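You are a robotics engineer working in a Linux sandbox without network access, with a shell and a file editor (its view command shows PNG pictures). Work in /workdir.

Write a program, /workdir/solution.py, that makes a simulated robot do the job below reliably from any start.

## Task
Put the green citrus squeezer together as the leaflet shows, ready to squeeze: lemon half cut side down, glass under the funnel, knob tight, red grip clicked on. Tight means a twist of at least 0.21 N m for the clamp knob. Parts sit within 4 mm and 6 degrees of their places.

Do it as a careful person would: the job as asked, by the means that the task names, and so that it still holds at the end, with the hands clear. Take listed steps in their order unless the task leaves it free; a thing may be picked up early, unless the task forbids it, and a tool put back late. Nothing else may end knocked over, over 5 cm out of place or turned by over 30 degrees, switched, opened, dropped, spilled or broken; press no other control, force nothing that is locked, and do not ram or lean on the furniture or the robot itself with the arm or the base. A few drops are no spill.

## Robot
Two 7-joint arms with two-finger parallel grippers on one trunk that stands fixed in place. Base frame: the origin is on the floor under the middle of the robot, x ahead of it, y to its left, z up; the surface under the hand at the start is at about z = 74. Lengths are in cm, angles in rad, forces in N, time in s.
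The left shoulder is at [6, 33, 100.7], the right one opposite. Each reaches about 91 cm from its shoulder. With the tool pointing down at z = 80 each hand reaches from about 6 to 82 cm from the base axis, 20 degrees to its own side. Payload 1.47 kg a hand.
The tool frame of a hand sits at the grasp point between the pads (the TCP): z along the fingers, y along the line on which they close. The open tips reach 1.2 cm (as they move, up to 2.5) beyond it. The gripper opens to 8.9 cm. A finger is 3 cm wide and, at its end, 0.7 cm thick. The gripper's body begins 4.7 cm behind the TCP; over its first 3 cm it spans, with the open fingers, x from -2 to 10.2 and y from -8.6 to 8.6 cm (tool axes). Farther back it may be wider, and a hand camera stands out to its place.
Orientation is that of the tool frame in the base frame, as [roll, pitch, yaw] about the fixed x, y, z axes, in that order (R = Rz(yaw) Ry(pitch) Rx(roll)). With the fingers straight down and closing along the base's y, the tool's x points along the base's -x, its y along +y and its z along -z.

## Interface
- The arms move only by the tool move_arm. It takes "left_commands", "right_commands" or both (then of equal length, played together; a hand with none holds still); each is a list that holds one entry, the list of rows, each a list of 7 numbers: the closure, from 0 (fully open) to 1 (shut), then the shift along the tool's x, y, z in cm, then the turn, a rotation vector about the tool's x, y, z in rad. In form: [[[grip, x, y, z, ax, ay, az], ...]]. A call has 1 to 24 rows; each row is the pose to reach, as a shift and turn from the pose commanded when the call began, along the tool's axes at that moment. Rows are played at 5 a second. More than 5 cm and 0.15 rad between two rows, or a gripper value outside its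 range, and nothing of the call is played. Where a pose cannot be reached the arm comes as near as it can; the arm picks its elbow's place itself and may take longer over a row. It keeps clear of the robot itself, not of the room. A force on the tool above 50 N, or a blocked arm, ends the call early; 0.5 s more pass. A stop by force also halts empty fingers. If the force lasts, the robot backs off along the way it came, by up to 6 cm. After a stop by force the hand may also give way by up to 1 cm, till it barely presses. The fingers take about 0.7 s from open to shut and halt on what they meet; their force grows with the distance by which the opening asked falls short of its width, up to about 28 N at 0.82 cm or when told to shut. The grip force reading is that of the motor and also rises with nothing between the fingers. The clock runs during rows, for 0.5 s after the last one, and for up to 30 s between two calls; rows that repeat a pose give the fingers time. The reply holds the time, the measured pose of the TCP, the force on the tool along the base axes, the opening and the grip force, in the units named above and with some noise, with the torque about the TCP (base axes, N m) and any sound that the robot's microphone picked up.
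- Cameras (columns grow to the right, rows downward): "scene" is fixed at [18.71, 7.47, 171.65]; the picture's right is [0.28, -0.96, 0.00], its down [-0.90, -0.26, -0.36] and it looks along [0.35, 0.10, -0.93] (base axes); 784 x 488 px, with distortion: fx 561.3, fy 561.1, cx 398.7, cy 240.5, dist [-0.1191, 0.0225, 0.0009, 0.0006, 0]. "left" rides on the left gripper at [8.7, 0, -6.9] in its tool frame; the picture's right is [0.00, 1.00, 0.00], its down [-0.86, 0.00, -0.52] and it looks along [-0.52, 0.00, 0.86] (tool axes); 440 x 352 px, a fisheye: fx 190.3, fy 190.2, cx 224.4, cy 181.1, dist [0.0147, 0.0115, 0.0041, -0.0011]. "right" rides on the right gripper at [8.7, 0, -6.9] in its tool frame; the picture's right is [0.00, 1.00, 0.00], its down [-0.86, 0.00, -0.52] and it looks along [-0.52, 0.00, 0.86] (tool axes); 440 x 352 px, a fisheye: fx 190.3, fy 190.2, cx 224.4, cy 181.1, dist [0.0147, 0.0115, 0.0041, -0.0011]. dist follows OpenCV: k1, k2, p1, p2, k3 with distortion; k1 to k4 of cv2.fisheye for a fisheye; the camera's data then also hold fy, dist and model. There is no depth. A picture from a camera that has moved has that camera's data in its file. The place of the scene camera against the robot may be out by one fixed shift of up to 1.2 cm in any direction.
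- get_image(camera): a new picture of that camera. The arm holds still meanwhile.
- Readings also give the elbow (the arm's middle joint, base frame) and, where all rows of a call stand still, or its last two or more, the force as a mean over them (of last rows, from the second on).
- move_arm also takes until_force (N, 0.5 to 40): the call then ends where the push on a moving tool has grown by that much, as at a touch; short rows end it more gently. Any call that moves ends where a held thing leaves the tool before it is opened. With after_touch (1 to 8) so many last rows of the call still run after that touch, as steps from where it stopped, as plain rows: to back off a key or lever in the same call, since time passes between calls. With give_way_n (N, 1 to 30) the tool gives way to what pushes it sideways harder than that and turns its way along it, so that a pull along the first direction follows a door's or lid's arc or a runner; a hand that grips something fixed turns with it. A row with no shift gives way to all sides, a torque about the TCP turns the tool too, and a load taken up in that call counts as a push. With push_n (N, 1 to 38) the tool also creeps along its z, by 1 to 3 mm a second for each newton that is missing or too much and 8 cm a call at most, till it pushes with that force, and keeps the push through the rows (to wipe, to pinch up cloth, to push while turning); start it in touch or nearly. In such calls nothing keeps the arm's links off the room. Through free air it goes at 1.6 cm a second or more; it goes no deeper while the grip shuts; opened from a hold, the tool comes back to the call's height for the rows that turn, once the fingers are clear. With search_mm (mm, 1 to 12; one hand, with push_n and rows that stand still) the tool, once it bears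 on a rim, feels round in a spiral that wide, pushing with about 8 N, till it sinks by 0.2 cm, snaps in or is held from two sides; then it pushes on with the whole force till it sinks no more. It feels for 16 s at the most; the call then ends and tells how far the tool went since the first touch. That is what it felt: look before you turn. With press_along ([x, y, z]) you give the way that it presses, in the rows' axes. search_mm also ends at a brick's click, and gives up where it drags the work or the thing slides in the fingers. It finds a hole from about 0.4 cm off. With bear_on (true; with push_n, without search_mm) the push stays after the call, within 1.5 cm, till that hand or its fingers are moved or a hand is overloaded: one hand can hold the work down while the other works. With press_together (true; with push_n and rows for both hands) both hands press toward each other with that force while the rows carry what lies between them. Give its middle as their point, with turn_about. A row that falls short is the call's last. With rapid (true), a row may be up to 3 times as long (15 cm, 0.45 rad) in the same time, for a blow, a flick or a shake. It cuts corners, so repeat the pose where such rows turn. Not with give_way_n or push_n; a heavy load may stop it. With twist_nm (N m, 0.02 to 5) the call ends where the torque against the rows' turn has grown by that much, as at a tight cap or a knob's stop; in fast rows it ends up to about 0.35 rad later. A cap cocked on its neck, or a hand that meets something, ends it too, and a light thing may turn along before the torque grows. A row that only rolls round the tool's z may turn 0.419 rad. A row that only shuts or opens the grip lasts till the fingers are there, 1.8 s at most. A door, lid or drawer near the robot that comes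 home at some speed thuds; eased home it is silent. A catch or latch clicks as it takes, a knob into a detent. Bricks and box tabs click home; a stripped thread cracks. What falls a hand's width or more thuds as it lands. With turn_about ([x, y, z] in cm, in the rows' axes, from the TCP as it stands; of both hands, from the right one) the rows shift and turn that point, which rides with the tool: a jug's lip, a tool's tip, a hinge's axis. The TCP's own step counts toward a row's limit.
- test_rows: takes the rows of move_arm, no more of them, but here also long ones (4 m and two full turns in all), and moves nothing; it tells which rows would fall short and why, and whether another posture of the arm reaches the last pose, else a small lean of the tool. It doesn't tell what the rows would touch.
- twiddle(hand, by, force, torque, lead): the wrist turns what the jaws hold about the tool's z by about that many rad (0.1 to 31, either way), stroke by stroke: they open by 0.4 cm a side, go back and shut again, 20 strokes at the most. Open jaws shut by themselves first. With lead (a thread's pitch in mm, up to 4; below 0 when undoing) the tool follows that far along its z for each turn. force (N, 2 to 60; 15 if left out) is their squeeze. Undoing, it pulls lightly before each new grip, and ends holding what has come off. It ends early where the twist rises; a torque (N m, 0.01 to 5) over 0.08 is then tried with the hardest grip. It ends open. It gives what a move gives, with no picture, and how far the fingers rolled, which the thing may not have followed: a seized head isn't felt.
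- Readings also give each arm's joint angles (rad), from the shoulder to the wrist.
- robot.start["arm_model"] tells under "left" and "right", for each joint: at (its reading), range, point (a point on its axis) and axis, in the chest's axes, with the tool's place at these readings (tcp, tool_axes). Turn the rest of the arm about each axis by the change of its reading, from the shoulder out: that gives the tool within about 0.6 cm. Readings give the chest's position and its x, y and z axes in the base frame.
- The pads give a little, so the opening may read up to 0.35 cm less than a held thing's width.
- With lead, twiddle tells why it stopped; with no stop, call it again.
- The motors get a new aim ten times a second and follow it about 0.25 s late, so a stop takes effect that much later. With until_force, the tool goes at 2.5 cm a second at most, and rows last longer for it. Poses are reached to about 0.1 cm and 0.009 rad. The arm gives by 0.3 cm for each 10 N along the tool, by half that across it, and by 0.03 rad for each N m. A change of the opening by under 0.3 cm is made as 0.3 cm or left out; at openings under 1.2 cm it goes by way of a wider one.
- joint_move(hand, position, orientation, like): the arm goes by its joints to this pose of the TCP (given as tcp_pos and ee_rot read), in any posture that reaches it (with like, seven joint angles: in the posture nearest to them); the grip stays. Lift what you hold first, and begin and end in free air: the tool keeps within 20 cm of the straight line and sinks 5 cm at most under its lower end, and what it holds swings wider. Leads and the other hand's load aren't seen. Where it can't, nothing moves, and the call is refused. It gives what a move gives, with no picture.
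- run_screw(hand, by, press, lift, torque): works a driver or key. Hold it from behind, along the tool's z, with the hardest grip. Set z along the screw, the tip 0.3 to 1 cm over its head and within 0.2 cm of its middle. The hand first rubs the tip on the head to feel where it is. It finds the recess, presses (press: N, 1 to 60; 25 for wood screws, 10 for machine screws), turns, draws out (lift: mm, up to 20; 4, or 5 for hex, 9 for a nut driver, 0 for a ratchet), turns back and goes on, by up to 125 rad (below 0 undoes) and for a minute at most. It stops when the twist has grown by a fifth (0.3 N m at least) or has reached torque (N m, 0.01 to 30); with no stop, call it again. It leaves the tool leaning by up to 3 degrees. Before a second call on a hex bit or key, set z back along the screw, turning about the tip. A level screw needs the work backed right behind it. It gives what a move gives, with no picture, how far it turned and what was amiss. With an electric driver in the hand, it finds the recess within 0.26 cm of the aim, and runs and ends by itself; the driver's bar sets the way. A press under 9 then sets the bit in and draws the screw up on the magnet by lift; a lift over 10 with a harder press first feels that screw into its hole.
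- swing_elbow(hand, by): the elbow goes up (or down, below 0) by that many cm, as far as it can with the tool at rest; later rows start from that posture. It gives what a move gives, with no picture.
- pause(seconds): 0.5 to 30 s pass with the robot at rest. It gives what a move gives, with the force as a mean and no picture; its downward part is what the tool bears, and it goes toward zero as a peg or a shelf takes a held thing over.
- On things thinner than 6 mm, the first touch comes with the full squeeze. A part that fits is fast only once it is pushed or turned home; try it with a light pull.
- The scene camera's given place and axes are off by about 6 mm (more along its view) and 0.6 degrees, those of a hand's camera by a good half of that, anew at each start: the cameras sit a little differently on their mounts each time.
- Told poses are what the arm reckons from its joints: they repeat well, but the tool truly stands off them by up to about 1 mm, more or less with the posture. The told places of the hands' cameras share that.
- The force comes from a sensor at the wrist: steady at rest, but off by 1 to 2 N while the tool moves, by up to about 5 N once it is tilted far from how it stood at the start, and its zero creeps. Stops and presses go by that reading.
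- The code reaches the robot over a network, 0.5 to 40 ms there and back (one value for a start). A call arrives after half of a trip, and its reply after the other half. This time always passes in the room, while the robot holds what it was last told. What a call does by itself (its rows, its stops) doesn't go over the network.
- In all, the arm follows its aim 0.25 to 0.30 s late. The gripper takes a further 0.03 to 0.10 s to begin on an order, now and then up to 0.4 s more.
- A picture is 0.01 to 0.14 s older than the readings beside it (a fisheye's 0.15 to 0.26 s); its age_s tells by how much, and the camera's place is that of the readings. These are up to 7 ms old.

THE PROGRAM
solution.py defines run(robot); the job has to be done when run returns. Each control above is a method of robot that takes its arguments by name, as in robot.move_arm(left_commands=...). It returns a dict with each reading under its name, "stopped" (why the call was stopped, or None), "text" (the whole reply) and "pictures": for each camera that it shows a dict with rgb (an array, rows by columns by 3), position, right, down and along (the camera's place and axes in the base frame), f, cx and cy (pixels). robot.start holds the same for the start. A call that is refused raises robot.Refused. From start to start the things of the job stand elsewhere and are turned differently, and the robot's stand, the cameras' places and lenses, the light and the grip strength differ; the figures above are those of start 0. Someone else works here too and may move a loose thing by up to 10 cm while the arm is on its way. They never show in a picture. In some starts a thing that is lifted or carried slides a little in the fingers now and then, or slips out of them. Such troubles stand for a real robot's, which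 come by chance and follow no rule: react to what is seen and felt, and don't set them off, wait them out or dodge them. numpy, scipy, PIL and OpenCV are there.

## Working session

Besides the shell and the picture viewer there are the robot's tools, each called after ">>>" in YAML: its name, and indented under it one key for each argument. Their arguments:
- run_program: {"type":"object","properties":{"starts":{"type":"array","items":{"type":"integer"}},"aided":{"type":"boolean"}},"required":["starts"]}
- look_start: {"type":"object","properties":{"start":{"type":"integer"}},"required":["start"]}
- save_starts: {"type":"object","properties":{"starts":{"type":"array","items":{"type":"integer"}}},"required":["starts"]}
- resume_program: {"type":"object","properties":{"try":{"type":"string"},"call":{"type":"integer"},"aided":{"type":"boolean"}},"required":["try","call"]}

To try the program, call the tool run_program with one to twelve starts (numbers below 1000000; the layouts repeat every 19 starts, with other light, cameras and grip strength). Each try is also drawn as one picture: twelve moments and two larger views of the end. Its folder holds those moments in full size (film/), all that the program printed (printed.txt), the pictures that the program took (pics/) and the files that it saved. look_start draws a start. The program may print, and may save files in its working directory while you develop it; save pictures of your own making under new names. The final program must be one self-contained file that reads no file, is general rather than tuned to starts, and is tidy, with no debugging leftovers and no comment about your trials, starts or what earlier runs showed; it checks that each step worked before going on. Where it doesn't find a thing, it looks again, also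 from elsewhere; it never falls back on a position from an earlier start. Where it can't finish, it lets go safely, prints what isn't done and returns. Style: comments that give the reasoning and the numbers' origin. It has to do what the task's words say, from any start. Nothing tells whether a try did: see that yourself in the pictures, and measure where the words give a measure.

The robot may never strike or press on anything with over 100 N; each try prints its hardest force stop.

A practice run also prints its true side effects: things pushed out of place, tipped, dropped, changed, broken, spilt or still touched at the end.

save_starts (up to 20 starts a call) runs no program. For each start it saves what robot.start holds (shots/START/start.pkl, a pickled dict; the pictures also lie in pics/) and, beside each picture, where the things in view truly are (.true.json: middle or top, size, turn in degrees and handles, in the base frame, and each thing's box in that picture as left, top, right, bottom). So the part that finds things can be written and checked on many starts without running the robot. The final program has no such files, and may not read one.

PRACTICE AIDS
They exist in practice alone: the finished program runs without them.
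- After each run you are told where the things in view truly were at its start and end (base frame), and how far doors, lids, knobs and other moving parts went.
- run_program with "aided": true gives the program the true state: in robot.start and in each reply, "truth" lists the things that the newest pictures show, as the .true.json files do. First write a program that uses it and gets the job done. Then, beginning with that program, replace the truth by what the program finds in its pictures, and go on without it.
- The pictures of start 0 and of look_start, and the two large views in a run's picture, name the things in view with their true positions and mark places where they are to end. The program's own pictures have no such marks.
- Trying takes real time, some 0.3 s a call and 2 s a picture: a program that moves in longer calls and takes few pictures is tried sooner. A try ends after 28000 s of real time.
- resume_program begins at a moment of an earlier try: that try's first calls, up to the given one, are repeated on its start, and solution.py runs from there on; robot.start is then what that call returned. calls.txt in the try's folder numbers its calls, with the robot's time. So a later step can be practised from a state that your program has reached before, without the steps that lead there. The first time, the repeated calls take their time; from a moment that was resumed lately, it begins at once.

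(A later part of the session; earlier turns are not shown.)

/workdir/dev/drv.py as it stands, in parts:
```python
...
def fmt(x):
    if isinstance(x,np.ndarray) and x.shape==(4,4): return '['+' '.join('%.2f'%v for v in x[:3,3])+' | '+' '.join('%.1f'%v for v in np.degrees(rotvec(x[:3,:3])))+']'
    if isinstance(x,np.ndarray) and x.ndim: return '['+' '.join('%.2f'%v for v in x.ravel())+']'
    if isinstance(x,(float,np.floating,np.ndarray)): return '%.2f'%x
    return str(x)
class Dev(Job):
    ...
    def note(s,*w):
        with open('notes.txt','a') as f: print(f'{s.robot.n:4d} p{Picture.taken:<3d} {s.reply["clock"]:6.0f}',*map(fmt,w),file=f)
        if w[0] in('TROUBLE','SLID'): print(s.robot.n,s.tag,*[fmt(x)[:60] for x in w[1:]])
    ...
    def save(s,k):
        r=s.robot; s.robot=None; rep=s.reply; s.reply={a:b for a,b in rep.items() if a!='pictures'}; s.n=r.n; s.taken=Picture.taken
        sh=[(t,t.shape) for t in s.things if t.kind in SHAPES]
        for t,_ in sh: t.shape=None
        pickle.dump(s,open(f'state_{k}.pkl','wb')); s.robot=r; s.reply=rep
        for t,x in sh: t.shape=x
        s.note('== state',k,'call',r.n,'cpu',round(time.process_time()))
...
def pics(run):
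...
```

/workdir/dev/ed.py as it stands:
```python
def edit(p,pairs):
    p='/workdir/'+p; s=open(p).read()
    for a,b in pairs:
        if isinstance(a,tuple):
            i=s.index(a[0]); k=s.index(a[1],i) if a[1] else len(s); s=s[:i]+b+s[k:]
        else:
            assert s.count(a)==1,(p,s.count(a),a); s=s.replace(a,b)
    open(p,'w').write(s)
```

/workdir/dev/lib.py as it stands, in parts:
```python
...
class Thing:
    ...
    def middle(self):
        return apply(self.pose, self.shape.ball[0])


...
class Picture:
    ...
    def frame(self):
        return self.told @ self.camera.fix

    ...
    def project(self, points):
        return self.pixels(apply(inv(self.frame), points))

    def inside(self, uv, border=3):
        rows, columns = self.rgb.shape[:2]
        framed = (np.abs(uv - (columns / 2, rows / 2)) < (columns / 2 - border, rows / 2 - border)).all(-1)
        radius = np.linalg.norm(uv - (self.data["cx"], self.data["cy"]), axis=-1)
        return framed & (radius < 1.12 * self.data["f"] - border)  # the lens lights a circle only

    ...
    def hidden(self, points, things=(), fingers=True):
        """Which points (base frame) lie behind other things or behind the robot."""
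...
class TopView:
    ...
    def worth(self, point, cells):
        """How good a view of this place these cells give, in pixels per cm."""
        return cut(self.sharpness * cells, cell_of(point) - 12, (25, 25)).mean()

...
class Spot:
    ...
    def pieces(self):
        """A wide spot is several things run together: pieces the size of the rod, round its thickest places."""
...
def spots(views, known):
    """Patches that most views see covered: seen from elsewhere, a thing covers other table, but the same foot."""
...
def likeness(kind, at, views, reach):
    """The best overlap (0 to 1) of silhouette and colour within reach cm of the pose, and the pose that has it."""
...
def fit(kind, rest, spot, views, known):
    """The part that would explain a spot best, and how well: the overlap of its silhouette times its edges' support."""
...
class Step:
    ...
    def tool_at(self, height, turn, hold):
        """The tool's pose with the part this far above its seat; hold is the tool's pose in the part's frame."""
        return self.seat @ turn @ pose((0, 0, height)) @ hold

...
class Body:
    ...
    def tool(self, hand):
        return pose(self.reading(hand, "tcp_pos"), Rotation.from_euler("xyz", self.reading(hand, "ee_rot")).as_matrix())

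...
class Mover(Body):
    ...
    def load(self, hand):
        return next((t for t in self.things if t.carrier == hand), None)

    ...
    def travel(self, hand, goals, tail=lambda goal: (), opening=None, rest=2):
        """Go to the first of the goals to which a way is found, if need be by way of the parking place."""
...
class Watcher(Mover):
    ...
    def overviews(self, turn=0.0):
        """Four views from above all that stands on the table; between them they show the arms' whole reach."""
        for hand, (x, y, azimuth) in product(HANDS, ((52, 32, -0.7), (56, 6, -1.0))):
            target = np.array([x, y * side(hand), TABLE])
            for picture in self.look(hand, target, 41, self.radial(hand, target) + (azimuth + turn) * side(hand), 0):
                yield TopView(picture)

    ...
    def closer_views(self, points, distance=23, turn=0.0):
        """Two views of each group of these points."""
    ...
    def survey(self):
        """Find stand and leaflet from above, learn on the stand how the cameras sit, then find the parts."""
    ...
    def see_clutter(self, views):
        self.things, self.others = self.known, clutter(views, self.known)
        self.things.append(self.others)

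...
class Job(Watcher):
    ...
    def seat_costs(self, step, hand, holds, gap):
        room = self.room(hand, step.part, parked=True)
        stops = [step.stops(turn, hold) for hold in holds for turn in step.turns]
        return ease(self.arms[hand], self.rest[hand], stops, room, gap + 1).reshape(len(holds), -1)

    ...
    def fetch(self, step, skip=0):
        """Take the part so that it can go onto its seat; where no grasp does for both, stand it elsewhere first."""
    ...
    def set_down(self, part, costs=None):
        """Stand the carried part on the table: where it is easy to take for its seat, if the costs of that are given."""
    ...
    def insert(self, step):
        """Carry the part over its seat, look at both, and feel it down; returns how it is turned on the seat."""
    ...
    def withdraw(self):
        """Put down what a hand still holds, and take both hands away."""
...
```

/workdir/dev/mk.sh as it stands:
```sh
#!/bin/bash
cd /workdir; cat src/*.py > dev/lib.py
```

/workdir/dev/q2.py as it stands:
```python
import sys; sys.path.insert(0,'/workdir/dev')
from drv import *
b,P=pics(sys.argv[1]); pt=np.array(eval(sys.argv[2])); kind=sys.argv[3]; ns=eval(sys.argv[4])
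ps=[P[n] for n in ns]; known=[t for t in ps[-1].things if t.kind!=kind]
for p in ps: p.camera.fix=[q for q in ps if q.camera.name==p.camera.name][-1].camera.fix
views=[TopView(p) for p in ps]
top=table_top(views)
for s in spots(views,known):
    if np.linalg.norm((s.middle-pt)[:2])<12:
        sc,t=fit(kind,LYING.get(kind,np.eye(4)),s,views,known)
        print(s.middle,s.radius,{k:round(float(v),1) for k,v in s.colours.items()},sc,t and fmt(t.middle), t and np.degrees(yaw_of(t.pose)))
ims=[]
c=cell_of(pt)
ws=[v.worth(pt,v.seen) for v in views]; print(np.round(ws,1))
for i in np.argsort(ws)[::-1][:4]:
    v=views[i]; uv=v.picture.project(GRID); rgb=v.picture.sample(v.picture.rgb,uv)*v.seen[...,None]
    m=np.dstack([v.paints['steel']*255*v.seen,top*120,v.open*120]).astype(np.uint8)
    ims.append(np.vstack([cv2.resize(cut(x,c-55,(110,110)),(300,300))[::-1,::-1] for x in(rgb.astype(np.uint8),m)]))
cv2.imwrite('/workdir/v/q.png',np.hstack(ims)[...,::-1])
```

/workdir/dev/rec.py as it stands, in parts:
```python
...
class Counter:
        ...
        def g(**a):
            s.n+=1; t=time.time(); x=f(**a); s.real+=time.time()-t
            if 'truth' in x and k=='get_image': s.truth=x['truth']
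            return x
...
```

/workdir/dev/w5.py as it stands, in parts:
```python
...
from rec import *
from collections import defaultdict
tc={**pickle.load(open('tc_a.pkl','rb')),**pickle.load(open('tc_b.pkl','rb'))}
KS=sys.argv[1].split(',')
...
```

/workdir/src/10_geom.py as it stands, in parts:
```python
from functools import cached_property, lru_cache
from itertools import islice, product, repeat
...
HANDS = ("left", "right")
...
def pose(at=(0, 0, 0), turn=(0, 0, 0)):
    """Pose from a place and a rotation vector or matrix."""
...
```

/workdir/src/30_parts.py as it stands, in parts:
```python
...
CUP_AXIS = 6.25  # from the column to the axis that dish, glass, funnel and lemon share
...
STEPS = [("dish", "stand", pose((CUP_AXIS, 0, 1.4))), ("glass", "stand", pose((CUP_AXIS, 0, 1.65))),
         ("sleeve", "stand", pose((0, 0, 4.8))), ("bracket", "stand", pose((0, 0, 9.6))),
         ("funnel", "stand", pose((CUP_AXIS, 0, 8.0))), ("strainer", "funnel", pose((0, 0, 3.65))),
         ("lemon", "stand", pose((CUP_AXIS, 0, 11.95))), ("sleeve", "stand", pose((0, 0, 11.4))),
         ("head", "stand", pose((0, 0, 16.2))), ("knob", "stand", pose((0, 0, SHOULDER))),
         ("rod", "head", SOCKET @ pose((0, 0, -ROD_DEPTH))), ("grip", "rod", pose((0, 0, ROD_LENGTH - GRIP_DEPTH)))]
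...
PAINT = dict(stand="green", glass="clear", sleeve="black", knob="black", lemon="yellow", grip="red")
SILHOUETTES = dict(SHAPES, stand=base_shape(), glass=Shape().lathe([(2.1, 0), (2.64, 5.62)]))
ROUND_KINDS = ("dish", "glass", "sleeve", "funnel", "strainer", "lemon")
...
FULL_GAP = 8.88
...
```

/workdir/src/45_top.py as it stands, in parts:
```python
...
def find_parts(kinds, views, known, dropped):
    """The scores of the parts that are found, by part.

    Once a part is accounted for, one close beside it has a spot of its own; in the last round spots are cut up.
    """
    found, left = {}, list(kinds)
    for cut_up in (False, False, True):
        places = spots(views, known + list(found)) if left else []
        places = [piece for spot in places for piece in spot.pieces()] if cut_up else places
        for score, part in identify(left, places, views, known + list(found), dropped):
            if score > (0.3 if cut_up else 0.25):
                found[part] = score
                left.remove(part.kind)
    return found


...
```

```bash
cd /workdir && sed -n '/== state 6/,/== state 7/p' runs/033_start59/notes.txt | grep -v near | cut -c1-150; grep -n 'searched' runs/033_start59/notes.txt | cut -c1-100
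```

```text
 231 p61     580 == state 6 call 231 cpu 112
 234 p61     594 reach lemon left 8 72 [51.11 -13.26 83.43] tilt 7.91
 235 p62     594 hover lemon 0.04 [0.72 -0.07 0.00 | -0.0 -0.0 0.0]
 235 p62     594        true-mine [8.26 -2.72 0.18] yaw 4.0 tilt 0
 235 p62     594 TROUBLE the lemon not where expected None []
 247 p64     638 reach lemon left 8 68 [58.36 -16.98 83.47] tilt 7.79
 248 p65     638 hover lemon 0.89 [-0.00 0.16 -0.02 | -0.0 -0.0 -0.0]
 248 p65     638        true-mine [-0.12 -0.01 0.23] yaw 4.0 tilt 0
 255 p65     650 closed lemon 4.53 6.20
 259 p67     654 hold 45.67 46.26 [0.05 0.00 0.02 | -0.0 -2.3 0.0] [-0.02 0.00 0.02]
 259 p67     654        true-mine [-0.12 0.02 0.22] yaw 4.0 tilt 0
 261 p67     662      >> move_arm {'stopped': 'stopped in row 9 (left hand): the held thing left the tool; the commanded pose is now the measured one'
 262 p67     664 TROUBLE the lemon not where expected None ['thud']
 269 p69     687 reach lemon left 8 72 [53.40 -1.18 83.35] tilt 7.96
 270 p70     687 hover lemon 0.35 [0.43 -0.29 -0.00 | -0.0 -0.0 0.0]
 270 p70     687        true-mine [-1.36 1.18 -0.09] yaw 155.0 tilt 149
 277 p70     700 closed lemon 4.67 11.80
 281 p72     703 hold 6.74 8.38 [0.09 0.00 0.30 | -0.0 -1.5 0.0] [0.05 0.00 0.31]
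 281 p72     703        true-mine [-1.50 0.98 -0.02] yaw 156.0 tilt 149
 284 p73     712 hold 15.91 15.47 [-0.04 0.00 -0.02 | -0.0 1.5 0.0] [0.00 0.00 -0.02]
 284 p73     712        true-mine [-0.92 -1.56 0.00] yaw -107.0 tilt 149
 284 p73     712 stand 0.59 0.63 206.62 [0.04 0.14 -0.00]
 287 p73     716      >> move_arm {'stopped': "stopped in row 4 (left hand): the force on the tool changed by as much as was asked; the commanded pose
 288 p73     717      >> move_arm {'stopped': "stopped in row 2 (left hand): the force on the tool changed by as much as was asked; the commanded pose
 288 p73     717 lowered 1.41 [-0.30 0.00 -0.30]
 291 p74     721 seated 1 0.43 [-0.03 -0.49 0.09] 0.00
 296 p76     734 seated 3 0.28 [-0.06 -0.62 0.03] 0.00
 372 p104    969        true-mine [0.07 -0.00 0.48] yaw -84.0 tilt 104 | stand true-mine [-0.03 -0.01 -0.30] yaw 173.0 tilt 0
 372 p104    969 == state 7 call 372 cpu 163
75: 155 p43     401 searched [0.13 0.04 5.91 | -0.1 -0.1 -0.6] 
80: 158 p43     412 searched [0.12 0.06 0.16 | 0.4 0.8 0.3] 
273: 615 p147   1484 searched [-0.03 0.03 -0.06 | -0.4 -0.7 45.4] 
295: 666 p159   1650 searched [0.06 -0.15 2.44 | -0.1 -0.0 -0.3] 
300: 669 p159   1669 searched [0.10 -0.23 2.43 | -0.1 -0.1 -0.3] 
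```

```bash
cd /workdir && export OMP_NUM_THREADS=1 OPENBLAS_NUM_THREADS=1; for f in $(grep -l 'left the tool' runs/*/notes.txt); do echo "== $f"; grep -A14 'left the tool' $f | grep -E 'left the tool|TROUBLE|true-mine|reach' | head -5 | cut -c1-120; done; grep -c . /dev/null; grep start53 /tmp/a.txt /tmp/b.txt | cut -c60-400; python3 dev/q2.py 033_start58 '(49.8,27.3,74)' glass 'range(1,27)'
```

```text
== runs/025_start0/notes.txt
 183 p47     389      >> move_arm {'stopped': 'stopped in row 1 (left hand): the held thing left the tool; the commanded
 186 p49     390        true-mine [-0.25 -0.07 -0.33] yaw 104.0 tilt 0
 188 p50     395        true-mine [-0.31 -0.22 -0.40] yaw 106.0 tilt 8
 194 p51     400        true-mine [-0.25 -0.12 -0.06] yaw 106.0 tilt 2 | stand true-mine [-0.06 -0.09 -0.35] yaw -87.0 t
 196 p51     409 reach sleeve left 0 10 [65.24 28.00 83.98] tilt 37.99
== runs/025_start2/notes.txt
 550 p87    1040      >> move_arm {'stopped': 'stopped in row 4 (right hand): the held thing left the tool; the commande
 551 p87    1041 TROUBLE the right hand met something on its way None []
 552 p87    1043 TROUBLE the grip not where expected None []
 558 p89    1059 reach grip right 3 8 [61.72 5.94 83.28] tilt 0.33
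 559 p90    1059        true-mine [0.05 -0.15 0.02] yaw 7.0 tilt 90
== runs/026_start38/notes.txt
  80 p23     225      >> move_arm {'stopped': 'stopped in row 5 (left hand): the held thing left the tool; the commanded
  81 p23     226 TROUBLE the glass not where expected None []
  87 p25     242 reach glass left 2 20 [38.29 44.56 86.47] tilt 0.03
  88 p26     242        true-mine [-0.17 -0.24 -0.01] yaw 68.0 tilt 0
  96 p28     251        true-mine [-0.09 -0.19 0.04] yaw 69.0 tilt 0
== runs/026_start45/notes.txt
 204 p57     551      >> move_arm {'stopped': 'stopped in row 11 (left hand): the held thing left the tool; the commande
 205 p57     552 TROUBLE the funnel not where expected None ['thud']
 258 p79     682 TROUBLE the funnel is nowhere to be seen None ['thud']
 261 p79     699 reach funnel left 2 13 [47.03 28.52 113.46] tilt 0.18
 262 p80     699        true-mine [-1.83 0.53 -27.21] yaw 85.0 tilt 53
== runs/028_start54/notes.txt
 241 p60     619      >> move_arm {'stopped': 'stopped in row 7 (left hand): the held thing left the tool; the commanded
 242 p60     621 TROUBLE the strainer not where expected None []
 407 p113   1169 TROUBLE the strainer is nowhere to be seen None []
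 487 p145   1410 TROUBLE the strainer is nowhere to be seen None []
 586 p181   1750 TROUBLE the strainer is nowhere to be seen None []
== runs/033_start59/notes.txt
 261 p67     662      >> move_arm {'stopped': 'stopped in row 9 (left hand): the held thing left the tool; the commanded
 262 p67     664 TROUBLE the lemon not where expected None ['thud']
 269 p69     687 reach lemon left 8 72 [53.40 -1.18 83.35] tilt 7.96
 270 p70     687        true-mine [-1.36 1.18 -0.09] yaw 155.0 tilt 149
 281 p72     703        true-mine [-1.50 0.98 -0.02] yaw 156.0 tilt 149
0
'lemon', np.float64(1.2), array([46., -1., 75.])), ('funnel', np.float64(0.8), array([70., 11., 76.])), ('glass', np.float64(0.7), array([47., 18., 77.]))] leaf [0.1 0.1]
[49.75  27.625 74.   ] 1.875 {'green': 0.0, 'red': 0.0, 'yellow': 0.0, 'odd': 5.6, 'black': 0.0, 'steel': 5.6, 'clear': 6.2} 0.21633475132555344 [49.78 27.40 76.84] -8.410292567545862e-11
[4.1 4.8 0.  0.  2.7 0.7 3.8 0.  4.  0.  3.8 0.9 0.  0.  0.  0.  4.9 5.7 0.  0.  0.  0.  0.  0.  0.  0. ]
```

View /workdir/v/q.png

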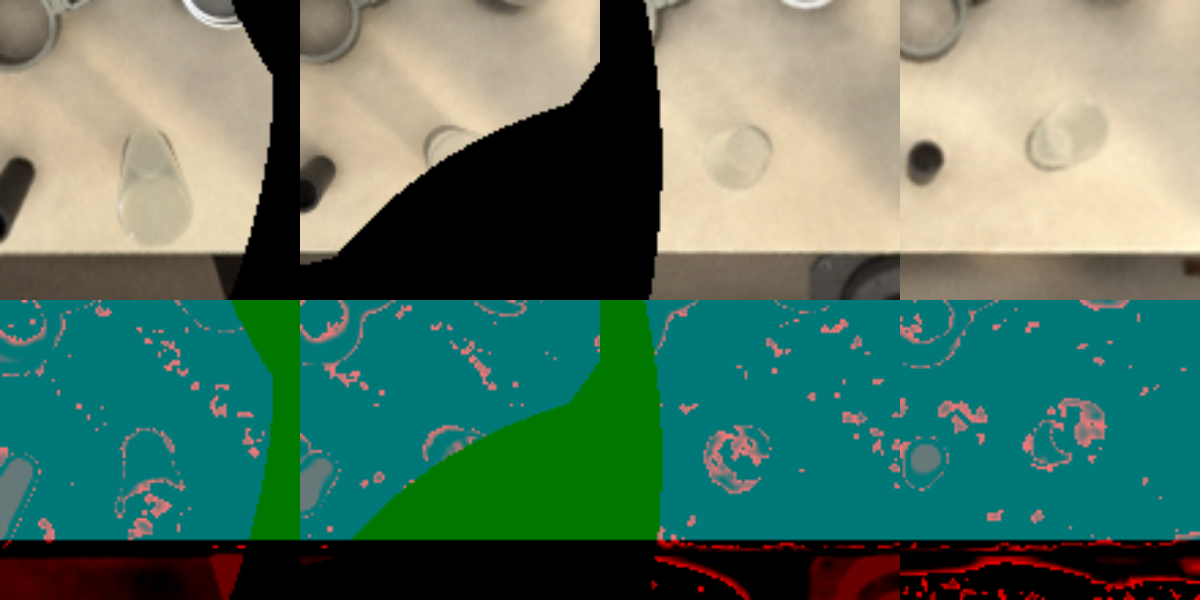

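```bash
cd /workdir && export OMP_NUM_THREADS=1 OPENBLAS_NUM_THREADS=1; grep -E 'calibrated|hover (lemon|funnel|glass)|TROUBLE' runs/028_start53/notes.txt | cut -c1-110; cat > dev/r2.py <<'EOF'
"""scores of true and false glass"""
import sys; sys.path.insert(0,'/workdir/dev')
from drv import *
import lib
for run in sys.argv[1:]:
    b,P=pics(run); ps=[p for p in P.values() if p.tag=='survey']
    nxt=P[len(ps)+1]
    for p in ps: p.camera.fix=[q for q in ps if q.camera.name==p.camera.name][-1].camera.fix
    known=[t for t in nxt.things if t.kind!='glass']; g=[t for t in nxt.things if t.kind=='glass'][0]
    views=[TopView(p) for p in ps]; out=[]
    sp=spots(views,known)
    for s in sp+[q for s in sp for q in s.pieces()]:
        sc,t=fit('glass',np.eye(4),s,views,known)
        if t:
            ws=np.array([v.worth(s.middle,v.open) for v in views]); vs=[views[i] for i in np.argsort(-ws)[:4] if ws[i]>=.5*ws.max()]
            out.append((np.linalg.norm(t.middle-g.middle)<1,round(float(sc),2),round(likeness('glass',t.pose,vs,.25)[0],2)))
    print(run[-2:],'T',max([o[1:] for o in out if o[0]] or [0]),'F',max([o[1:] for o in out if not o[0]] or [0]),end=' | ',flush=True)
EOF
(timeout 570 python3 dev/r2.py $(grep -v '033_start\(6[012356]\|75\)' /tmp/runs.txt | sed -n '1~2p') > /tmp/a.txt 2>&1 & timeout 570 python3 dev/r2.py $(grep -v '033_start\(6[012356]\|75\)' /tmp/runs.txt | sed -n '2~2p') > /tmp/b.txt 2>&1; wait); cat /tmp/a.txt /tmp/b.txt | cut -c1-900
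```

```text
  39 p12      93 calibrated [0.63 0.69 0.67 0.70 0.68 0.69 0.68 0.74]
  77 p22     233 hover glass 0.59 [0.05 0.01 0.01 | -0.0 0.0 0.0]
 144 p37     375 hover funnel 0.59 [0.08 -0.02 -0.04 | 0.0 -0.0 0.0]
 199 p51     493 hover lemon 0.82 [-0.00 0.15 -0.02 | 0.0 0.0 -0.0]
 544 p87    1164 TROUBLE the grip not where expected None []
38 T (0.32, 0.79) F 0 | 40 T (0.33, 0.85) F 0 | 42 T (0.46, 0.92) F 0 | 44 T (0.49, 0.95) F 0 | 46 T (0.37, 0.94) F 0 | 48 T (0.41, 0.79) F (0.06, 0.34) | 50 T (0.43, 0.94) F 0 | 52 T (0.36, 0.92) F (0.07, 0.33) | 54 T (0.27, 0.76) F (0.05, 0.59) | 56 T (0.41, 0.89) F (0.11, 0.51) | 59 T (0.46, 0.9) F 0 | 39 T (0.4, 0.92) F 0 | 41 T (0.26, 0.89) F (0.07, 0.27) | 43 T (0.34, 0.92) F 0 | 45 T (0.4, 0.91) F (0.05, 0.66) | 47 T (0.44, 0.94) F 0 | 49 T (0.34, 0.88) F 0 | 51 T (0.42, 0.87) F (0.06, 0.35) | 53 T (0.26, 0.79) F 0 | 55 T (0.32, 0.75) F 0 | Traceback (most recent call last):
  File "/workdir/dev/r2.py", line 9, in <module>
    known=[t for t in nxt.things if t.kind!='glass']; g=[t for t in nxt.things if t.kind=='glass'][0]
                                                        ~~~~~~~~~~~~~~~~~~~~~~~~~~~~~~~~~~~~~~~~~~^^^
IndexError: list index out of range
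```

```bash
cd /workdir && export OMP_NUM_THREADS=1 OPENBLAS_NUM_THREADS=1; cat runs/02[5-9]*/notes.txt runs/03*/notes.txt | grep ' hover ' | awk '{a[$5]=a[$5]" "$6} END{for(k in a){n=split(a[k],v," "); asort(v); printf "%s n=%d low:",k,n; for(i=1;i<=7;i++) printf " %s",v[i]; print ""}}' 2>/dev/null || python3 - <<'EOF'
import glob,collections
d=collections.defaultdict(list)
for f in glob.glob('/workdir/runs/02[6-9]*/notes.txt')+glob.glob('/workdir/runs/03*/notes.txt'):
    for l in open(f):
        w=l.split()
        if len(w)>5 and w[3]=='hover': d[w[4]].append(float(w[5]))
for k,v in d.items(): print(k,len(v),sorted(v)[:8])
EOF
cat > /tmp/t.py <<'EOF'
import sys; sys.path.insert(0,'/workdir/dev')
from drv import *
b,P=pics('028_start53'); ps=[p for p in P.values() if p.tag=='survey']; nxt=P[len(ps)+1]
print([(t.kind,t.middle.round(1)) for t in nxt.things if t.kind in('lemon','funnel','glass')])
print({(t['name'],tuple(t['centre'])) for p in ps for t in p.truth or [] if NAMES.get(t['name']) in('lemon','funnel','glass')})
print([(p.camera.name,fmt(p.camera.fix)) for p in ps[-4:]+[nxt]])
EOF
python3 /tmp/t.py
```

```text
rod n=16 low: 0.78 0.81 0.81 0.82 0.83 0.83 0.83
funnel n=28 low: 0.12 0.15 0.16 0.20 0.48 0.49 0.51
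dish n=26 low: 0.61 0.63 0.63 0.64 0.64 0.66 0.66
strainer n=24 low: 0.66 0.67 0.68 0.69 0.71 0.71 0.71
glass n=33 low: 0.30 0.31 0.31 0.32 0.32 0.33 0.34
knob n=25 low: 0.23 0.27 0.34 0.38 0.54 0.58 0.60
lemon n=26 low: 0.04 0.35 0.61 0.62 0.62 0.62 0.62
bracket n=26 low: 0.54 0.55 0.55 0.57 0.57 0.57 0.57
head n=19 low: 0.49 0.52 0.52 0.53 0.53 0.54 0.55
grip n=20 low: 0.11 0.53 0.53 0.55 0.56 0.56 0.64
sleeve n=50 low: 0.08 0.13 0.15 0.64 0.73 0.73 0.73
[('lemon', array([47.4, -2. , 75.5])), ('funnel', array([70.6, 10.5, 76.2])), ('glass', array([47.9, 17.4, 76.8]))]
{('juice glass', (47.9, 17.4, 76.8)), ('small lemon half', (47.4, -1.9, 75.7)), ('juice funnel', (70.6, 10.5, 76.2))}
[('left', '[0.00 0.00 0.00 | 0.0 0.0 0.0]'), ('left', '[0.00 0.00 0.00 | 0.0 0.0 0.0]'), ('right', '[-0.00 0.12 0.74 | -0.2 0.4 0.1]'), ('right', '[-0.00 0.12 0.74 | -0.2 0.4 0.1]'), ('left', '[0.16 -0.08 1.07 | -0.3 0.5 0.1]')]
```

```bash
cd /workdir && grep ' hover glass' runs/02[5-9]*/notes.txt runs/03*/notes.txt | awk '{printf "%s:%s ", substr($1,6,11), $7}'; echo; grep -h ' hover knob 0.[23]' -H runs/02[5-9]*/notes.txt | cut -c1-80; grep -h ' seated ' runs/028*/notes.txt runs/03[1-3]*/notes.txt | awk '$5==3{printf "%s ", $6}'; echo; cat src/50_arm.py | sed -n '95,210p'
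```

```text
025_start0/:0.49 025_start2/:0.39 026_start38:0.48 026_start38:0.49 026_start39:0.43 026_start40:0.44 026_start41:0.32 026_start41:0.30 026_start41:0.33 026_start41:0.34 026_start41:0.42 026_start42:0.46 026_start43:0.45 026_start44:0.39 026_start45:0.48 026_start46:0.34 026_start46:0.31 026_start46:0.32 026_start46:0.31 026_start46:0.44 026_start47:0.42 028_start48:0.50 028_start49:0.43 028_start50:0.53 028_start51:0.62 028_start52:0.41 028_start53:0.59 028_start54:0.50 028_start55:0.52 028_start56:0.54 033_start58:0.61 033_start59:0.55 033_start64:0.59 
runs/026_start44/notes.txt: 480 p100   1179 hover knob 0.23 [0.68 -0.14 -0.06 | 
runs/026_start44/notes.txt: 559 p127   1448 hover knob 0.34 [-0.61 -0.09 0.07 | 
runs/026_start44/notes.txt: 650 p159   1746 hover knob 0.27 [0.68 -0.30 -0.06 | 
runs/026_start44/notes.txt: 732 p187   2013 hover knob 0.38 [0.30 -0.07 -0.04 | 
0.61 0.67 0.79 0.61 0.37 0.74 0.71 0.74 0.79 0.52 0.14 0.69 0.72 0.63 0.70 0.22 0.75 0.72 0.73 0.66 0.71 0.76 0.62 0.68 0.65 0.75 0.77 0.57 0.67 0.69 0.70 0.75 0.65 0.68 0.28 0.57 0.68 0.70 0.67 
        self.other = other_arm[other_arm[:, 3] > 2]

    def clearance(self, middles, radii, hand_count):
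        gaps = np.empty(middles.shape[:2])
        for group in (radii < 1, (radii >= 1) & (radii < 3), radii >= 3):
            far = radii[group].max() + 3
            distance = self.tree.query(middles[:, group], distance_upper_bound=far)[0]
            gaps[:, group] = np.minimum(distance, far)
        gaps = np.minimum(gaps, self.wall - middles[..., 0]) - radii
        # The table's height is well known, so fingertips and load may come close to it.
        above = middles[..., 2] - TABLE - radii
        gaps = np.minimum(gaps, np.where(radii < 1, np.maximum(above, 12 * above), above))
        large = radii > 2
        robot = np.linalg.norm(middles[:, large, None] - self.other[:, :3], axis=3) - self.other[:, 3]
        # The robot keeps some 3 cm from itself; the arm's own foot and shoulder are 9 cm thick.
        own = middles[:, :hand_count + 1] - self.shoulder
        own[..., 2] = np.maximum(own[..., 2] - 4, 0)
        own = np.linalg.norm(own, axis=2) - radii[:hand_count + 1] - 9
        return np.min([gaps.min(1), (robot.min(2) - radii[large]).min(1) - 3, own.min(1) - 1], 0).clip(max=3)


def straight(a, b, shift=ROW_SHIFT, turn=ROW_TURN):
    """Poses from a (left out) to b along a straight line."""
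    d, w = b[:3, 3] - a[:3, 3], rotvec(b[:3, :3] @ a[:3, :3].T)
    n = int(max(1, np.ceil(np.linalg.norm(d) / shift - 1e-6), np.ceil(np.linalg.norm(w) / turn - 1e-6)))
    return [pose(a[:3, 3] + f * d, pose(turn=f * w)[:3, :3] @ a[:3, :3]) for f in np.arange(1, n + 1) / n]


def turnings(a, b):
    """Ways to turn from a to b, as (angle, function of 0..1): about the upright or the tool's axis, either way round."""
    Ra, Rb, ways = a[:3, :3], b[:3, :3], []
    lean = swing(Ra[:, 2], Rb[:, 2])
    roll = yaw_of((pose(turn=lean)[:3, :3] @ Ra).T @ Rb)
    tip = swing(EZ, Ra @ Rb.T @ EZ) * -1
    spin = yaw_of(Rb @ (pose(turn=tip)[:3, :3] @ Ra).T)
    for extra in (0, 2 * np.pi):
        r, s = roll - np.copysign(extra, roll), spin - np.copysign(extra, spin)
        ways.append((np.linalg.norm(tip) + abs(s), lambda f, s=s: (yawed(f * s) @ pose(turn=f * tip))[:3, :3] @ Ra))
        if min(-Ra[2, 2], -Rb[2, 2]) < 0.99:
            ways.append((np.linalg.norm(lean) + abs(r) + 0.5,
                         lambda f, r=r: pose(turn=f * lean)[:3, :3] @ Ra @ yawed(f * r)[:3, :3]))
    return ways


def route(a, b, vias, turning):
    """Poses from a to b through the points vias; the tool turns between the first and the last of them."""
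    angle, turned = turning
    line = np.array(vias, float)
    run = np.r_[0, np.cumsum(np.linalg.norm(np.diff(line, axis=0), axis=1) + 1e-6)]
    n = int(max(1, np.ceil(run[-1] / ROW_SHIFT), np.ceil(angle / ROW_TURN)))
    middle = [pose([np.interp(f * run[-1], run, line[:, k]) for k in range(3)], turned(f)) for f in np.arange(n + 1) / n]
    first = straight(a, middle[0]) if np.linalg.norm(line[0] - a[:3, 3]) > 0.01 else []
    last = straight(middle[-1], b) if np.linalg.norm(line[-1] - b[:3, 3]) > 0.01 else []
    return first + middle[1:] + last


def via_choices(a, b):
    """Batches of waypoints: the direct line, then over things, then round them nearer the robot, then anywhere."""
    p, q = a[:3, 3], b[:3, 3]

    def at(point, z):
        return np.r_[point[:2], max(point[2], TABLE + z)]

    yield [[p, q], [p + 3 * EZ, q + 3 * EZ], [p - 6 * a[:3, 2], q - 6 * b[:3, 2]]]
    heights = (12, 19, 27, 33, 40)
    yield [v for z in heights for v in ([at(p, z), at(q, z)], [at(p, z), q], [p, at(q, z)])]
    yield [[at(p, min(z, 14)), (x, (p[1] + q[1]) / 2, TABLE + z), at(q, min(z, 14))]
           for x in (32, 42, 52) for z in (14, 26, 36)]
    rng = np.random.default_rng(1)
    for spread in (6, 10, 14, 18):
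        yield [[p + rng.uniform(0, 6) * unit(EZ * rng.random() - a[:3, 2]),
                at(p + rng.normal(size=3) * spread - EX * spread / 2, 10),
                at(q + rng.normal(size=3) * spread - EX * spread / 2, 10),
                q + rng.uniform(0, 6) * unit(EZ * rng.random() - b[:3, 2])] for _ in range(14)]


def follow(arm, Q, paths, room, gap, load, free_roll=False):
    """Track several paths at once. Returns, per path and pose, joints, tracking error and clearance."""
    n = max(map(len, paths))
    goals = np.array([list(p) + [p[-1]] * (n - len(p)) for p in paths])
    joints, errors = np.empty((len(paths), n, 7)), np.empty((len(paths), n))
    for k in range(n):
        Q, errors[:, k] = arm.track(Q, goals[:, k], 3, free_roll)
        joints[:, k] = Q
    clear = np.full(errors.shape, -9.0)
    for i in np.flatnonzero(errors.max(1) < 0.2):
        m = len(paths[i])
        clear[i, :m] = room.clearance(*arm.balls(joints[i, :m], gap, load))
        clear[i, m:] = clear[i, m - 1]
    return joints, errors, clear


def plan_route(arm, q, a, b, room, gap, load, tail=()):
    """The shortest of many ways from a to b that the arm can follow, and from whose end it can go on along tail."""
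    ways = turnings(a, b)
    here = room.clearance(*arm.balls(q[None], gap, load))[0]
    for batch in via_choices(a, b):
        paths = [route(a, b, vias, way) for vias in batch for way in ways]
        joints, errors, clear = follow(arm, np.tile(q, (len(paths), 1)), paths, room, gap, load)
        for i in np.argsort([len(p) for p in paths], kind="stable"):
            places = np.array([T[:3, 3] for T in paths[i]])
            n, there = len(places), clear[i, len(places) - 1]
            # 1.2 cm to spare, except where the way has to begin or end closer than that.
            needed = np.min([np.full(n, 1.2), here - 0.1 + 0.1 * np.linalg.norm(places - a[:3, 3], axis=1),
                             max(there, 0.15) - 0.1 + 0.1 * np.linalg.norm(places - b[:3, 3], axis=1)], 0)
            jump = np.abs(np.diff(np.vstack([q, joints[i, :n]]), axis=0)).max()
            slack = min(0.045, arm.room(q) - 0.01)
            if (clear[i, :n] < needed).any() or jump > 0.45 or arm.room(joints[i, :n]).min() < slack:
                continue
            if len(tail):
                after, error, free = follow(arm, joints[i, n - 1:n], [tail], room, gap, None)
                if error.max() > 0.1 or free.min() < -0.1 or arm.room(after).min() < 0.04:
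                    continue
            return paths[i]
    return None
```

```bash
cd /workdir && python3 - <<'EOF'
import sys; sys.path.insert(0,'dev')
from ed import edit
edit('src/30_parts.py',[('''SILHOUETTES = dict(''','''CLEARNESS = defaultdict(lambda: 1.0, glass=0.65)  # the glass's edges get that share of the others' support
SILHOUETTES = dict(''')])
edit('src/10_geom.py',[('from functools','from collections import defaultdict\nfrom functools')])
edit('src/45_top.py',[('if score > (0.3 if cut_up else 0.25):','if score > (0.3 if cut_up else 0.25) * CLEARNESS[part.kind]:')])
EOF
dev/mk.sh; cat >> dev/drv.py <<'EOF'
class Dropper(Dev):
    drops=()
    def do(s,c,**a):
        if c=='move_arm':
            for h in HANDS:
                rows=a.get(h+'_commands'); p=s.load(h)
                if rows and p and p.kind in s.drops and len(rows[0])>=10 and 'until_force' not in a:
                    s.drops.remove(p.kind); rows=rows[0]; k=int(s.rng.integers(3,min(12,len(rows)-3)))
                    a[h+'_commands']=[[r if i<k else [max(0,1-(s.grasp.width+0.8)/FULL_GAP)]+r[1:] for i,r in enumerate(rows[:k+2])]]
                    r=super().do(c,**a); s.note('DROP',p.kind,k,s.tool(h)[:3,3]); s.reply[h+'_gripper_force']=0; return r
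        return super().do(c,**a)
    def truth_of(s,kind):
        return [(t['centre'],t['yaw'],t['tilt']) for t in s.robot.truth or [] if NAMES.get(t['name'])==kind]
def drop_test(robot,kinds):
    j=Dropper(Counter(robot)); j.drops=list(kinds); j.rng=np.random.default_rng(int(time.time()*1e3)%10000)
    pickle.dump({k:v for k,v in robot.start.items() if k!='pictures'},open('start.pkl','wb'))
    j.tag='survey'; j.survey(); j.note('found',*[t.kind for t in j.things]); j.save(0)
    for n,kind in enumerate(kinds):
        j.tag='drop '+kind
        try:
            part=[t for t in j.loose if t.kind==kind][0]
            host,place=[(h,p) for k,h,p in STEPS if k==kind][0]
            step=Step(part,j.stand,place if host=='stand' else pose((CUP_AXIS,0,11.65)))
            j.fetch(step); h=part.carrier
            cost=j.seat_costs(step,h,[inv(part.pose)],j.grasp.width)[0]
            j.travel(h,[step.tool_at(step.lead+1.5,step.turns[i],inv(part.pose)) for i in np.argsort(cost)[:3]])
            j.set_down(part); print(kind,'not dropped')
        except Slipped:
            at=part.middle; ps=list(j.closer_views([at],30)); tr=j.truth_of(kind)
            j.note('LANDED',kind,at,tr); print(kind,round(at[2]-74),[(t[0][2],t[2]) for t in tr],end='; ')
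            j.things.remove(part); j.see_clutter(ps+list(j.overviews()))
        except Exception as e: print(kind,'ERR',repr(e)[:60],end='; ')
    j.withdraw()
EOF
cat > solution.py <<'EOF'
import os
os.environ['OMP_NUM_THREADS']=os.environ['OPENBLAS_NUM_THREADS']='1'
import sys; sys.path.insert(0,'/workdir/dev')
from drv import *
def run(robot): drop_test(robot,['lemon','head','knob','strainer','dish','bracket','funnel','glass','sleeve'])
EOF
```

```text
(no output)
```

>>> run_program:
  starts: [60,61,62,63]
  aided: true

```text
start 60: the program ran to its end; ended at 664 s after 283 calls; force stops 0; side effects: none; picture: runs/034_start60/film.png
truly, at the start (base frame, cm): squeezer stand middle [65.0, 10.2, 85.8], turned -102.0 degrees; drip dish middle [46.9, 1.6, 74.7], turned -159.0 degrees; juice glass middle [73.0, 25.8, 76.8], turned 48.0 degrees; spacer sleeve middle [69.2, 40.8, 76.4], turned 77.0 degrees; spacer sleeve middle [77.9, 5.1, 76.4], turned -6.0 degrees; funnel bracket middle [58.7, 31.1, 74.9], turned -148.0 degrees; juice funnel middle [48.5, 15.7, 76.2], turned 55.0 degrees; round strainer middle [77.7, -6.9, 74.8], turned 9.0 degrees; small lemon half middle [62.4, -8.0, 75.7], turned -30.0 degrees; squeezer head middle [48.5, -9.6, 78.1], turned 67.0 degrees; lever rod middle [76.8, -18.2, 74.7], turned 91.0 degrees; clamp knob middle [47.9, -21.9, 75.0], turned -169.0 degrees; lever grip middle [68.4, -20.3, 75.2], turned -175.0 degrees; crank knob middle [51.2, 50.5, 75.6], turned -90.0 degrees
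truly, at the end (base frame, cm): squeezer stand middle [65.0, 10.2, 85.8], turned -102.0 degrees; drip dish middle [53.2, 5.0, 74.7], turned -126.0 degrees; juice glass middle [65.8, 24.7, 76.4], turned 23.0 degrees; spacer sleeve middle [69.2, 40.8, 76.4], turned 77.0 degrees; spacer sleeve middle [77.9, 5.1, 76.4], turned -6.0 degrees; funnel bracket middle [58.8, 31.2, 74.9], turned -149.0 degrees; juice funnel middle [49.0, 15.6, 76.2], turned 57.0 degrees; round strainer middle [83.1, -5.3, 74.8], turned 6.0 degrees; small lemon half middle [63.0, -1.3, 75.7], turned 3.0 degrees; squeezer head middle [46.4, -7.2, 78.1], turned 112.0 degrees; lever rod middle [76.8, -18.2, 74.7], turned 91.0 degrees; clamp knob middle [63.6, -12.4, 75.0], turned -59.0 degrees; lever grip middle [68.4, -20.3, 75.2], turned -175.0 degrees; crank knob middle [51.2, 50.5, 75.6], turned -90.0 degrees; mill paddle middle [50.2, 61.0, 78.7], turned -90.0 degrees; crown nut middle [60.2, 50.5, 74.8], turned -90.0 degrees
lemon 16 [(75.7, 0)]; head 29 [(78.1, 0)]; knob 19 [(75.0, 180)]; strainer ERR Moved('the strainer not where expected'); dish 4 [(74.7, 0)]; bracket 5 [(74.9, 0)]; 230 drop funnel
funnel 15 [(76.2, 0)]; glass 16 [(76.4, 86)]; sleeve ERR Moved('the strainer not where expected');

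start 61: the program ran to its end; ended at 784 s after 328 calls; force stops 0; side effects: none; picture: runs/034_start61/film.png
truly, at the start (base frame, cm): squeezer stand middle [58.2, 10.0, 85.8], turned -90.0 degrees; drip dish middle [47.4, 25.4, 74.7], turned -173.0 degrees; juice glass middle [46.1, 38.1, 76.8], turned -153.0 degrees; spacer sleeve middle [44.7, 8.7, 76.4], turned -152.0 degrees; spacer sleeve middle [59.8, 27.0, 76.4], turned 40.0 degrees; funnel bracket middle [59.6, 39.2, 74.9], turned -142.0 degrees; juice funnel middle [70.7, 25.5, 76.2], turned 16.0 degrees; round strainer middle [63.8, -23.7, 74.8], turned -134.0 degrees; small lemon half middle [70.2, -2.9, 75.7], turned 158.0 degrees; squeezer head middle [73.3, 11.2, 78.1], turned -39.0 degrees; lever rod middle [59.8, -9.7, 74.7], turned 99.0 degrees; clamp knob middle [41.9, -3.6, 75.0], turned -178.0 degrees; lever grip middle [72.0, -11.5, 75.2], turned -61.0 degrees; crank knob middle [46.2, 55.5, 75.6], turned -90.0 degrees
truly, at the end (base frame, cm): squeezer stand middle [58.2, 10.0, 85.8], turned -90.0 degrees; drip dish middle [41.8, 25.0, 74.7], turned 172.0 degrees; juice glass middle [40.2, 30.2, 76.4], turned -164.0 degrees; spacer sleeve middle [44.7, 8.7, 76.4], turned -152.0 degrees; spacer sleeve middle [55.8, 23.1, 75.5], turned -65.0 degrees; funnel bracket middle [63.6, 38.1, 74.9], turned -142.0 degrees; juice funnel middle [67.3, 19.0, 76.2], turned 34.0 degrees; round strainer middle [65.3, -18.5, 74.8], turned -134.0 degrees; small lemon half middle [69.7, -2.9, 75.7], turned 156.0 degrees; squeezer head middle [75.4, 16.5, 77.1], turned -81.0 degrees; lever rod middle [59.8, -9.7, 74.7], turned 99.0 degrees; clamp knob middle [45.0, -1.8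, 75.0], turned -143.0 degrees; lever grip middle [72.0, -11.5, 75.2], turned -61.0 degrees; crank knob middle [46.2, 55.5, 75.6], turned -90.0 degrees; mill paddle middle [45.2, 66.0, 78.7], turned -90.0 degrees; crown nut middle [55.2, 55.5, 74.8], turned -90.0 degrees
lemon 12 [(75.7, 0)]; head 33 [(82.1, 0)]; knob 26 [(75.0, 0)]; 155 drop strainer
strainer 15 [(74.8, 0)]; dish 4 [(74.7, 0)]; bracket 26 [(74.9, 0)]; funnel 15 [(76.2, 0)]; glass 7 [(76.4, 86)]; sleeve 28 [(76.4, 0), (75.5, 90)];

start 62: the program crashed; ended at 254 s after 100 calls; force stops 0; side effects: none; picture: runs/034_start62/film.png
truly, at the start (base frame, cm): squeezer stand middle [55.5, 7.0, 85.8], turned -1.0 degrees; drip dish middle [38.6, 15.3, 74.7], turned 151.0 degrees; juice glass middle [38.3, 4.3, 76.8], turned 176.0 degrees; spacer sleeve middle [63.9, -5.6, 76.4], turned -36.0 degrees; spacer sleeve middle [67.7, 5.4, 76.4], turned -52.0 degrees; funnel bracket middle [49.8, 36.4, 74.9], turned -102.0 degrees; juice funnel middle [60.1, 22.8, 76.2], turned 78.0 degrees; round strainer middle [35.6, -11.8, 74.8], turned 139.0 degrees; small lemon half middle [38.7, -21.8, 75.7], turned 167.0 degrees; squeezer head middle [53.5, -16.2, 78.1], turned 85.0 degrees; lever rod middle [57.8, -28.2, 74.7], turned 81.0 degrees; clamp knob middle [36.1, -2.7, 75.0], turned -116.0 degrees; lever grip middle [69.9, -18.2, 75.2], turned -104.0 degrees; crank knob middle [41.2, 45.5, 75.6], turned -90.0 degrees; crown nut middle [50.2, 45.5, 74.8], turned -90.0 degrees
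truly, at the end (base frame, cm): squeezer stand middle [55.5, 7.0, 85.8], turned -1.0 degrees; drip dish middle [38.6, 15.3, 74.7], turned 151.0 degrees; juice glass middle [36.6, 7.0, 76.8], turned 166.0 degrees; spacer sleeve middle [63.9, -5.6, 76.4], turned -36.0 degrees; spacer sleeve middle [67.7, 5.4, 76.4], turned -52.0 degrees; funnel bracket middle [49.8, 36.4, 74.9], turned -102.0 degrees; juice funnel middle [60.1, 22.8, 76.2], turned 78.0 degrees; round strainer middle [35.6, -11.8, 74.8], turned 139.0 degrees; small lemon half middle [43.8, -12.1, 75.7], turned 173.0 degrees; squeezer head middle [43.8, 3.0, 77.3], turned -67.0 degrees; lever rod middle [57.8, -28.2, 74.7], turned 81.0 degrees; clamp knob middle [36.1, -2.7, 75.0], turned -116.0 degrees; lever grip middle [69.9, -18.2, 75.2], turned -104.0 degrees; citrus squeezer leaflet middle [86.3, 2.9, 87.3], turned -87.0 degrees
lemon 10 [(75.7, 0)]; Traceback (most recent call last):
  File "/workdir/dev/drv.py", line 100, in drop_test
    j.travel(h,[step.tool_at(step.lead+1.5,step.turns[i],inv(part.pose)) for i in np.argsort(cost)[:3]])
    ~~~~~~~~^^^^^^^^^^^^^^^^^^^^^^^^^^^^^^^^^^^^^^^^^^^^^^^^^^^^^^^^^^^^^^^^^^^^^^^^^^^^^^^^^^^^^^^^^^^^
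  File "/workdir/dev/lib.py", line 1600, in travel
    if self.drive(hand, path, room, opening, rest):
       ~~~~~~~~~~^^^^^^^^^^^^^^^^^^^^^^^^^^^^^^^^^
  File "/workdir/dev/lib.py", line 1588, in drive
    return self.play(hand, rows + rows[-1:] * rest, opening)
           ~~~~~~~~~^^^^^^^^^^^^^^^^^^^^^^^^^^^^^^^^^^^^^^^^
  File "/workdir/dev/lib.py", line 2068, in play
    raise Slipped([part])
lib.Slipped: the head not where expected

During handling of the above exception, another exception occurred:

Traceback (most recent call last):
  File "solution.py", line 5, in run
    def run(robot): drop_test(robot,['lemon','head','knob','strainer','dish','bracket','funnel','glass','sleeve'])
                    ~~~~~~~~~^^^^^^^^^^^^^^^^^^^^^^^^^^^^^^^^^^^^^^^^^^^^^^^^^^^^^^^^^^^^^^^^^^^^^^^^^^^^^^^^^^^^^
  File "/workdir/dev/drv.py", line 103, in drop_test
    at=part.middle; ps=list(j.closer_views([at],30)); tr=j.truth_of(kind)
                       ~~~~^^^^^^^^^^^^^^^^^^^^^^^^^
  File "/workdir/dev/lib.py", line 1707, in closer_views
    for picture in self.look(hand, target, distance, self.radial(hand, target) + azimuth * side(hand), 0):
                   ~~~~~~~~~^^^^^^^^^^^^^^^^^^^^^^^^^^^^^^^^^^^^^^^^^^^^^^^^^^^^^^^^^^^^^^^^^^^^^^^^^^^^^
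  File "/workdir/dev/lib.py", line 1649, in look
    self.park(other(hand))
    ~~~~~~~~~^^^^^^^^^^^^^
  File "/workdir/dev/lib.py", line 1618, in park
    raise Stuck(f"the {hand} hand can't leave the table")
lib.Stuck: the left hand can't leave the table

start 63: the program ran to its end; ended at 797 s after 330 calls; force stops 0; side effects: none; picture: runs/034_start63/film.png
truly, at the start (base frame, cm): squeezer stand middle [53.7, 10.1, 85.8], turned -86.0 degrees; drip dish middle [41.7, 45.8, 74.7], turned -154.0 degrees; juice glass middle [37.2, 22.9, 76.8], turned 176.0 degrees; spacer sleeve middle [48.9, 25.6, 76.4], turned -32.0 degrees; spacer sleeve middle [65.7, 17.0, 76.4], turned 166.0 degrees; funnel bracket middle [61.5, 40.0, 74.9], turned -27.0 degrees; juice funnel middle [59.2, 26.6, 76.2], turned -24.0 degrees; round strainer middle [39.4, 7.6, 74.8], turned 0.0 degrees; small lemon half middle [52.6, -11.3, 75.7], turned -15.0 degrees; squeezer head middle [53.2, -2.6, 78.1], turned 88.0 degrees; lever rod middle [61.4, -14.2, 74.7], turned 65.0 degrees; clamp knob middle [36.6, -19.7, 75.0], turned -129.0 degrees; lever grip middle [39.3, -1.1, 75.2], turned -81.0 degrees; crank knob middle [41.2, 60.5, 75.6], turned -90.0 degrees; crown nut middle [50.2, 60.5, 74.8], turned -90.0 degrees; thumb nut middle [50.2, 67.0, 74.6], turned -90.0 degrees
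truly, at the end (base frame, cm): squeezer stand middle [53.7, 10.1, 85.8], turned -86.0 degrees; drip dish middle [48.9, 34.5, 74.7], turned -168.0 degrees; juice glass middle [41.3, 19.6, 76.8], turned 149.0 degrees; spacer sleeve middle [52.3, 26.9, 76.4], turned -26.0 degrees; spacer sleeve middle [65.7, 17.0, 76.4], turned 166.0 degrees; funnel bracket middle [60.0, 40.5, 74.9], turned -3.0 degrees; juice funnel middle [59.7, 24.7, 76.2], turned -12.0 degrees; round strainer middle [43.3, 9.0, 75.6], turned -52.0 degrees; small lemon half middle [52.5, -10.2, 75.7], turned -11.0 degrees; squeezer head middle [55.0, -0.9, 77.8], turned 119.0 degrees; lever rod middle [61.4, -14.2, 74.7], turned 65.0 degrees; clamp knob middle [44.9, -11.7, 75.0], turned -101.0 degrees; lever grip middle [39.3, -1.1, 75.2], turned -81.0 degrees; crank knob middle [41.2, 60.5, 75.6], turned -90.0 degrees; crown nut middle [50.2, 60.5, 74.8], turned -90.0 degrees; cup deck middle [55.7, -60.8, 75.7], turned -90.0 degrees
lemon 16 [(75.7, 0)]; head 29 [(82.1, 0)]; knob 18 [(75.0, 0)]; strainer 15 [(75.6, 14)]; dish 4 [(74.7, 0)]; bracket 4 [(74.9, 0)]; funnel 15 [(76.2, 0)]; glass 7 [(76.8, 0)]; sleeve 28 [(76.4, 0), (76.4, 0)];
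```

```bash
cd /workdir && export OMP_NUM_THREADS=1 OPENBLAS_NUM_THREADS=1; cat > dev/c1.py <<'EOF'
"""crops: c1.py run:frompic:x:y ... (two nearest pictures after frompic)"""
import sys; sys.path.insert(0,'/workdir/dev')
from drv import *
rows=[]
for a in sys.argv[1:]:
    run,n0,n1,x,y=a.split(':'); b,P=pics(run); pt=np.array([float(x),float(y),76])
    c=[(np.linalg.norm(p.frame[:3,3]-pt),n) for n,p in P.items() if int(n0)<=n<=int(n1) and p.inside(p.project(pt[None]),30)[0] and not p.hidden(pt[None])[0]]
    ims=[]
    for d,n in sorted(c)[:2]:
        p=P[n]; u,v=p.project(pt[None])[0]; h=7*190/d
        im=cv2.warpAffine(p.rgb,np.float32([[100/h,0,100-u*100/h],[0,100/h,100-v*100/h]]),(200,200),flags=cv2.INTER_CUBIC); cv2.putText(im,f'{run[-2:]} p{n} {d:.0f}',(2,12),0,.45,(255,0,0)); ims.append(im)
    rows.append(np.vstack(ims+[np.zeros((200,200,3),np.uint8)]*(2-len(ims))))
cv2.imwrite('/workdir/v/q.png',np.hstack(rows)[...,::-1])
EOF
grep -h 'LANDED \(knob\|head\|glass\|sleeve\)' runs/034_start6{0,1,3}/notes.txt | cut -c1-150; python3 dev/c1.py 033_start59:68:70:52.2:0.5 034_start60:40:60:63.6:-12.4 034_start61:34:90:75.4:16.5 034_start63:34:90:55:-0.9 034_start61:85:120:40.2:30.2 034_start63:50:120:43.3:9
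```

```text
 112 p32     296 LANDED head [65.74 9.51 103.37] [([46.4, -7.2, 78.1], 112.0, 0)]
 142 p41     364 LANDED knob [59.44 -5.37 93.33] [([63.6, -12.4, 75.0], -59.0, 180)]
 269 p77     633 LANDED glass [65.89 14.40 89.87] [([65.8, 24.7, 76.4], 23.0, 86)]
 104 p30     260 LANDED head [38.61 46.83 107.02] [([73.3, 11.1, 82.1], -39.0, 0)]
 135 p39     349 LANDED knob [63.02 9.94 100.37] [([45.0, -1.8, 75.0], -143.0, 0)]
 284 p84     675 LANDED glass [56.58 9.99 81.35] [([40.2, 30.2, 76.4], -164.0, 86)]
 317 p93     758 LANDED sleeve [63.02 10.00 101.74] [([44.7, 8.7, 76.4], -152.0, 0), ([55.8, 23.1, 75.5], -65.0, 90)]
 101 p28     262 LANDED head [54.64 9.56 103.36] [([53.2, -2.5, 82.1], 88.0, 0)]
 133 p37     350 LANDED knob [46.83 -5.73 91.95] [([44.9, -11.7, 75.0], -101.0, 0)]
 286 p82     688 LANDED glass [52.27 10.00 81.32] [([41.3, 19.6, 76.8], 149.0, 0)]
 319 p91     770 LANDED sleeve [58.46 10.31 101.75] [([52.3, 26.9, 76.4], -26.0, 0), ([65.7, 17.0, 76.4], 166.0, 0)]
```

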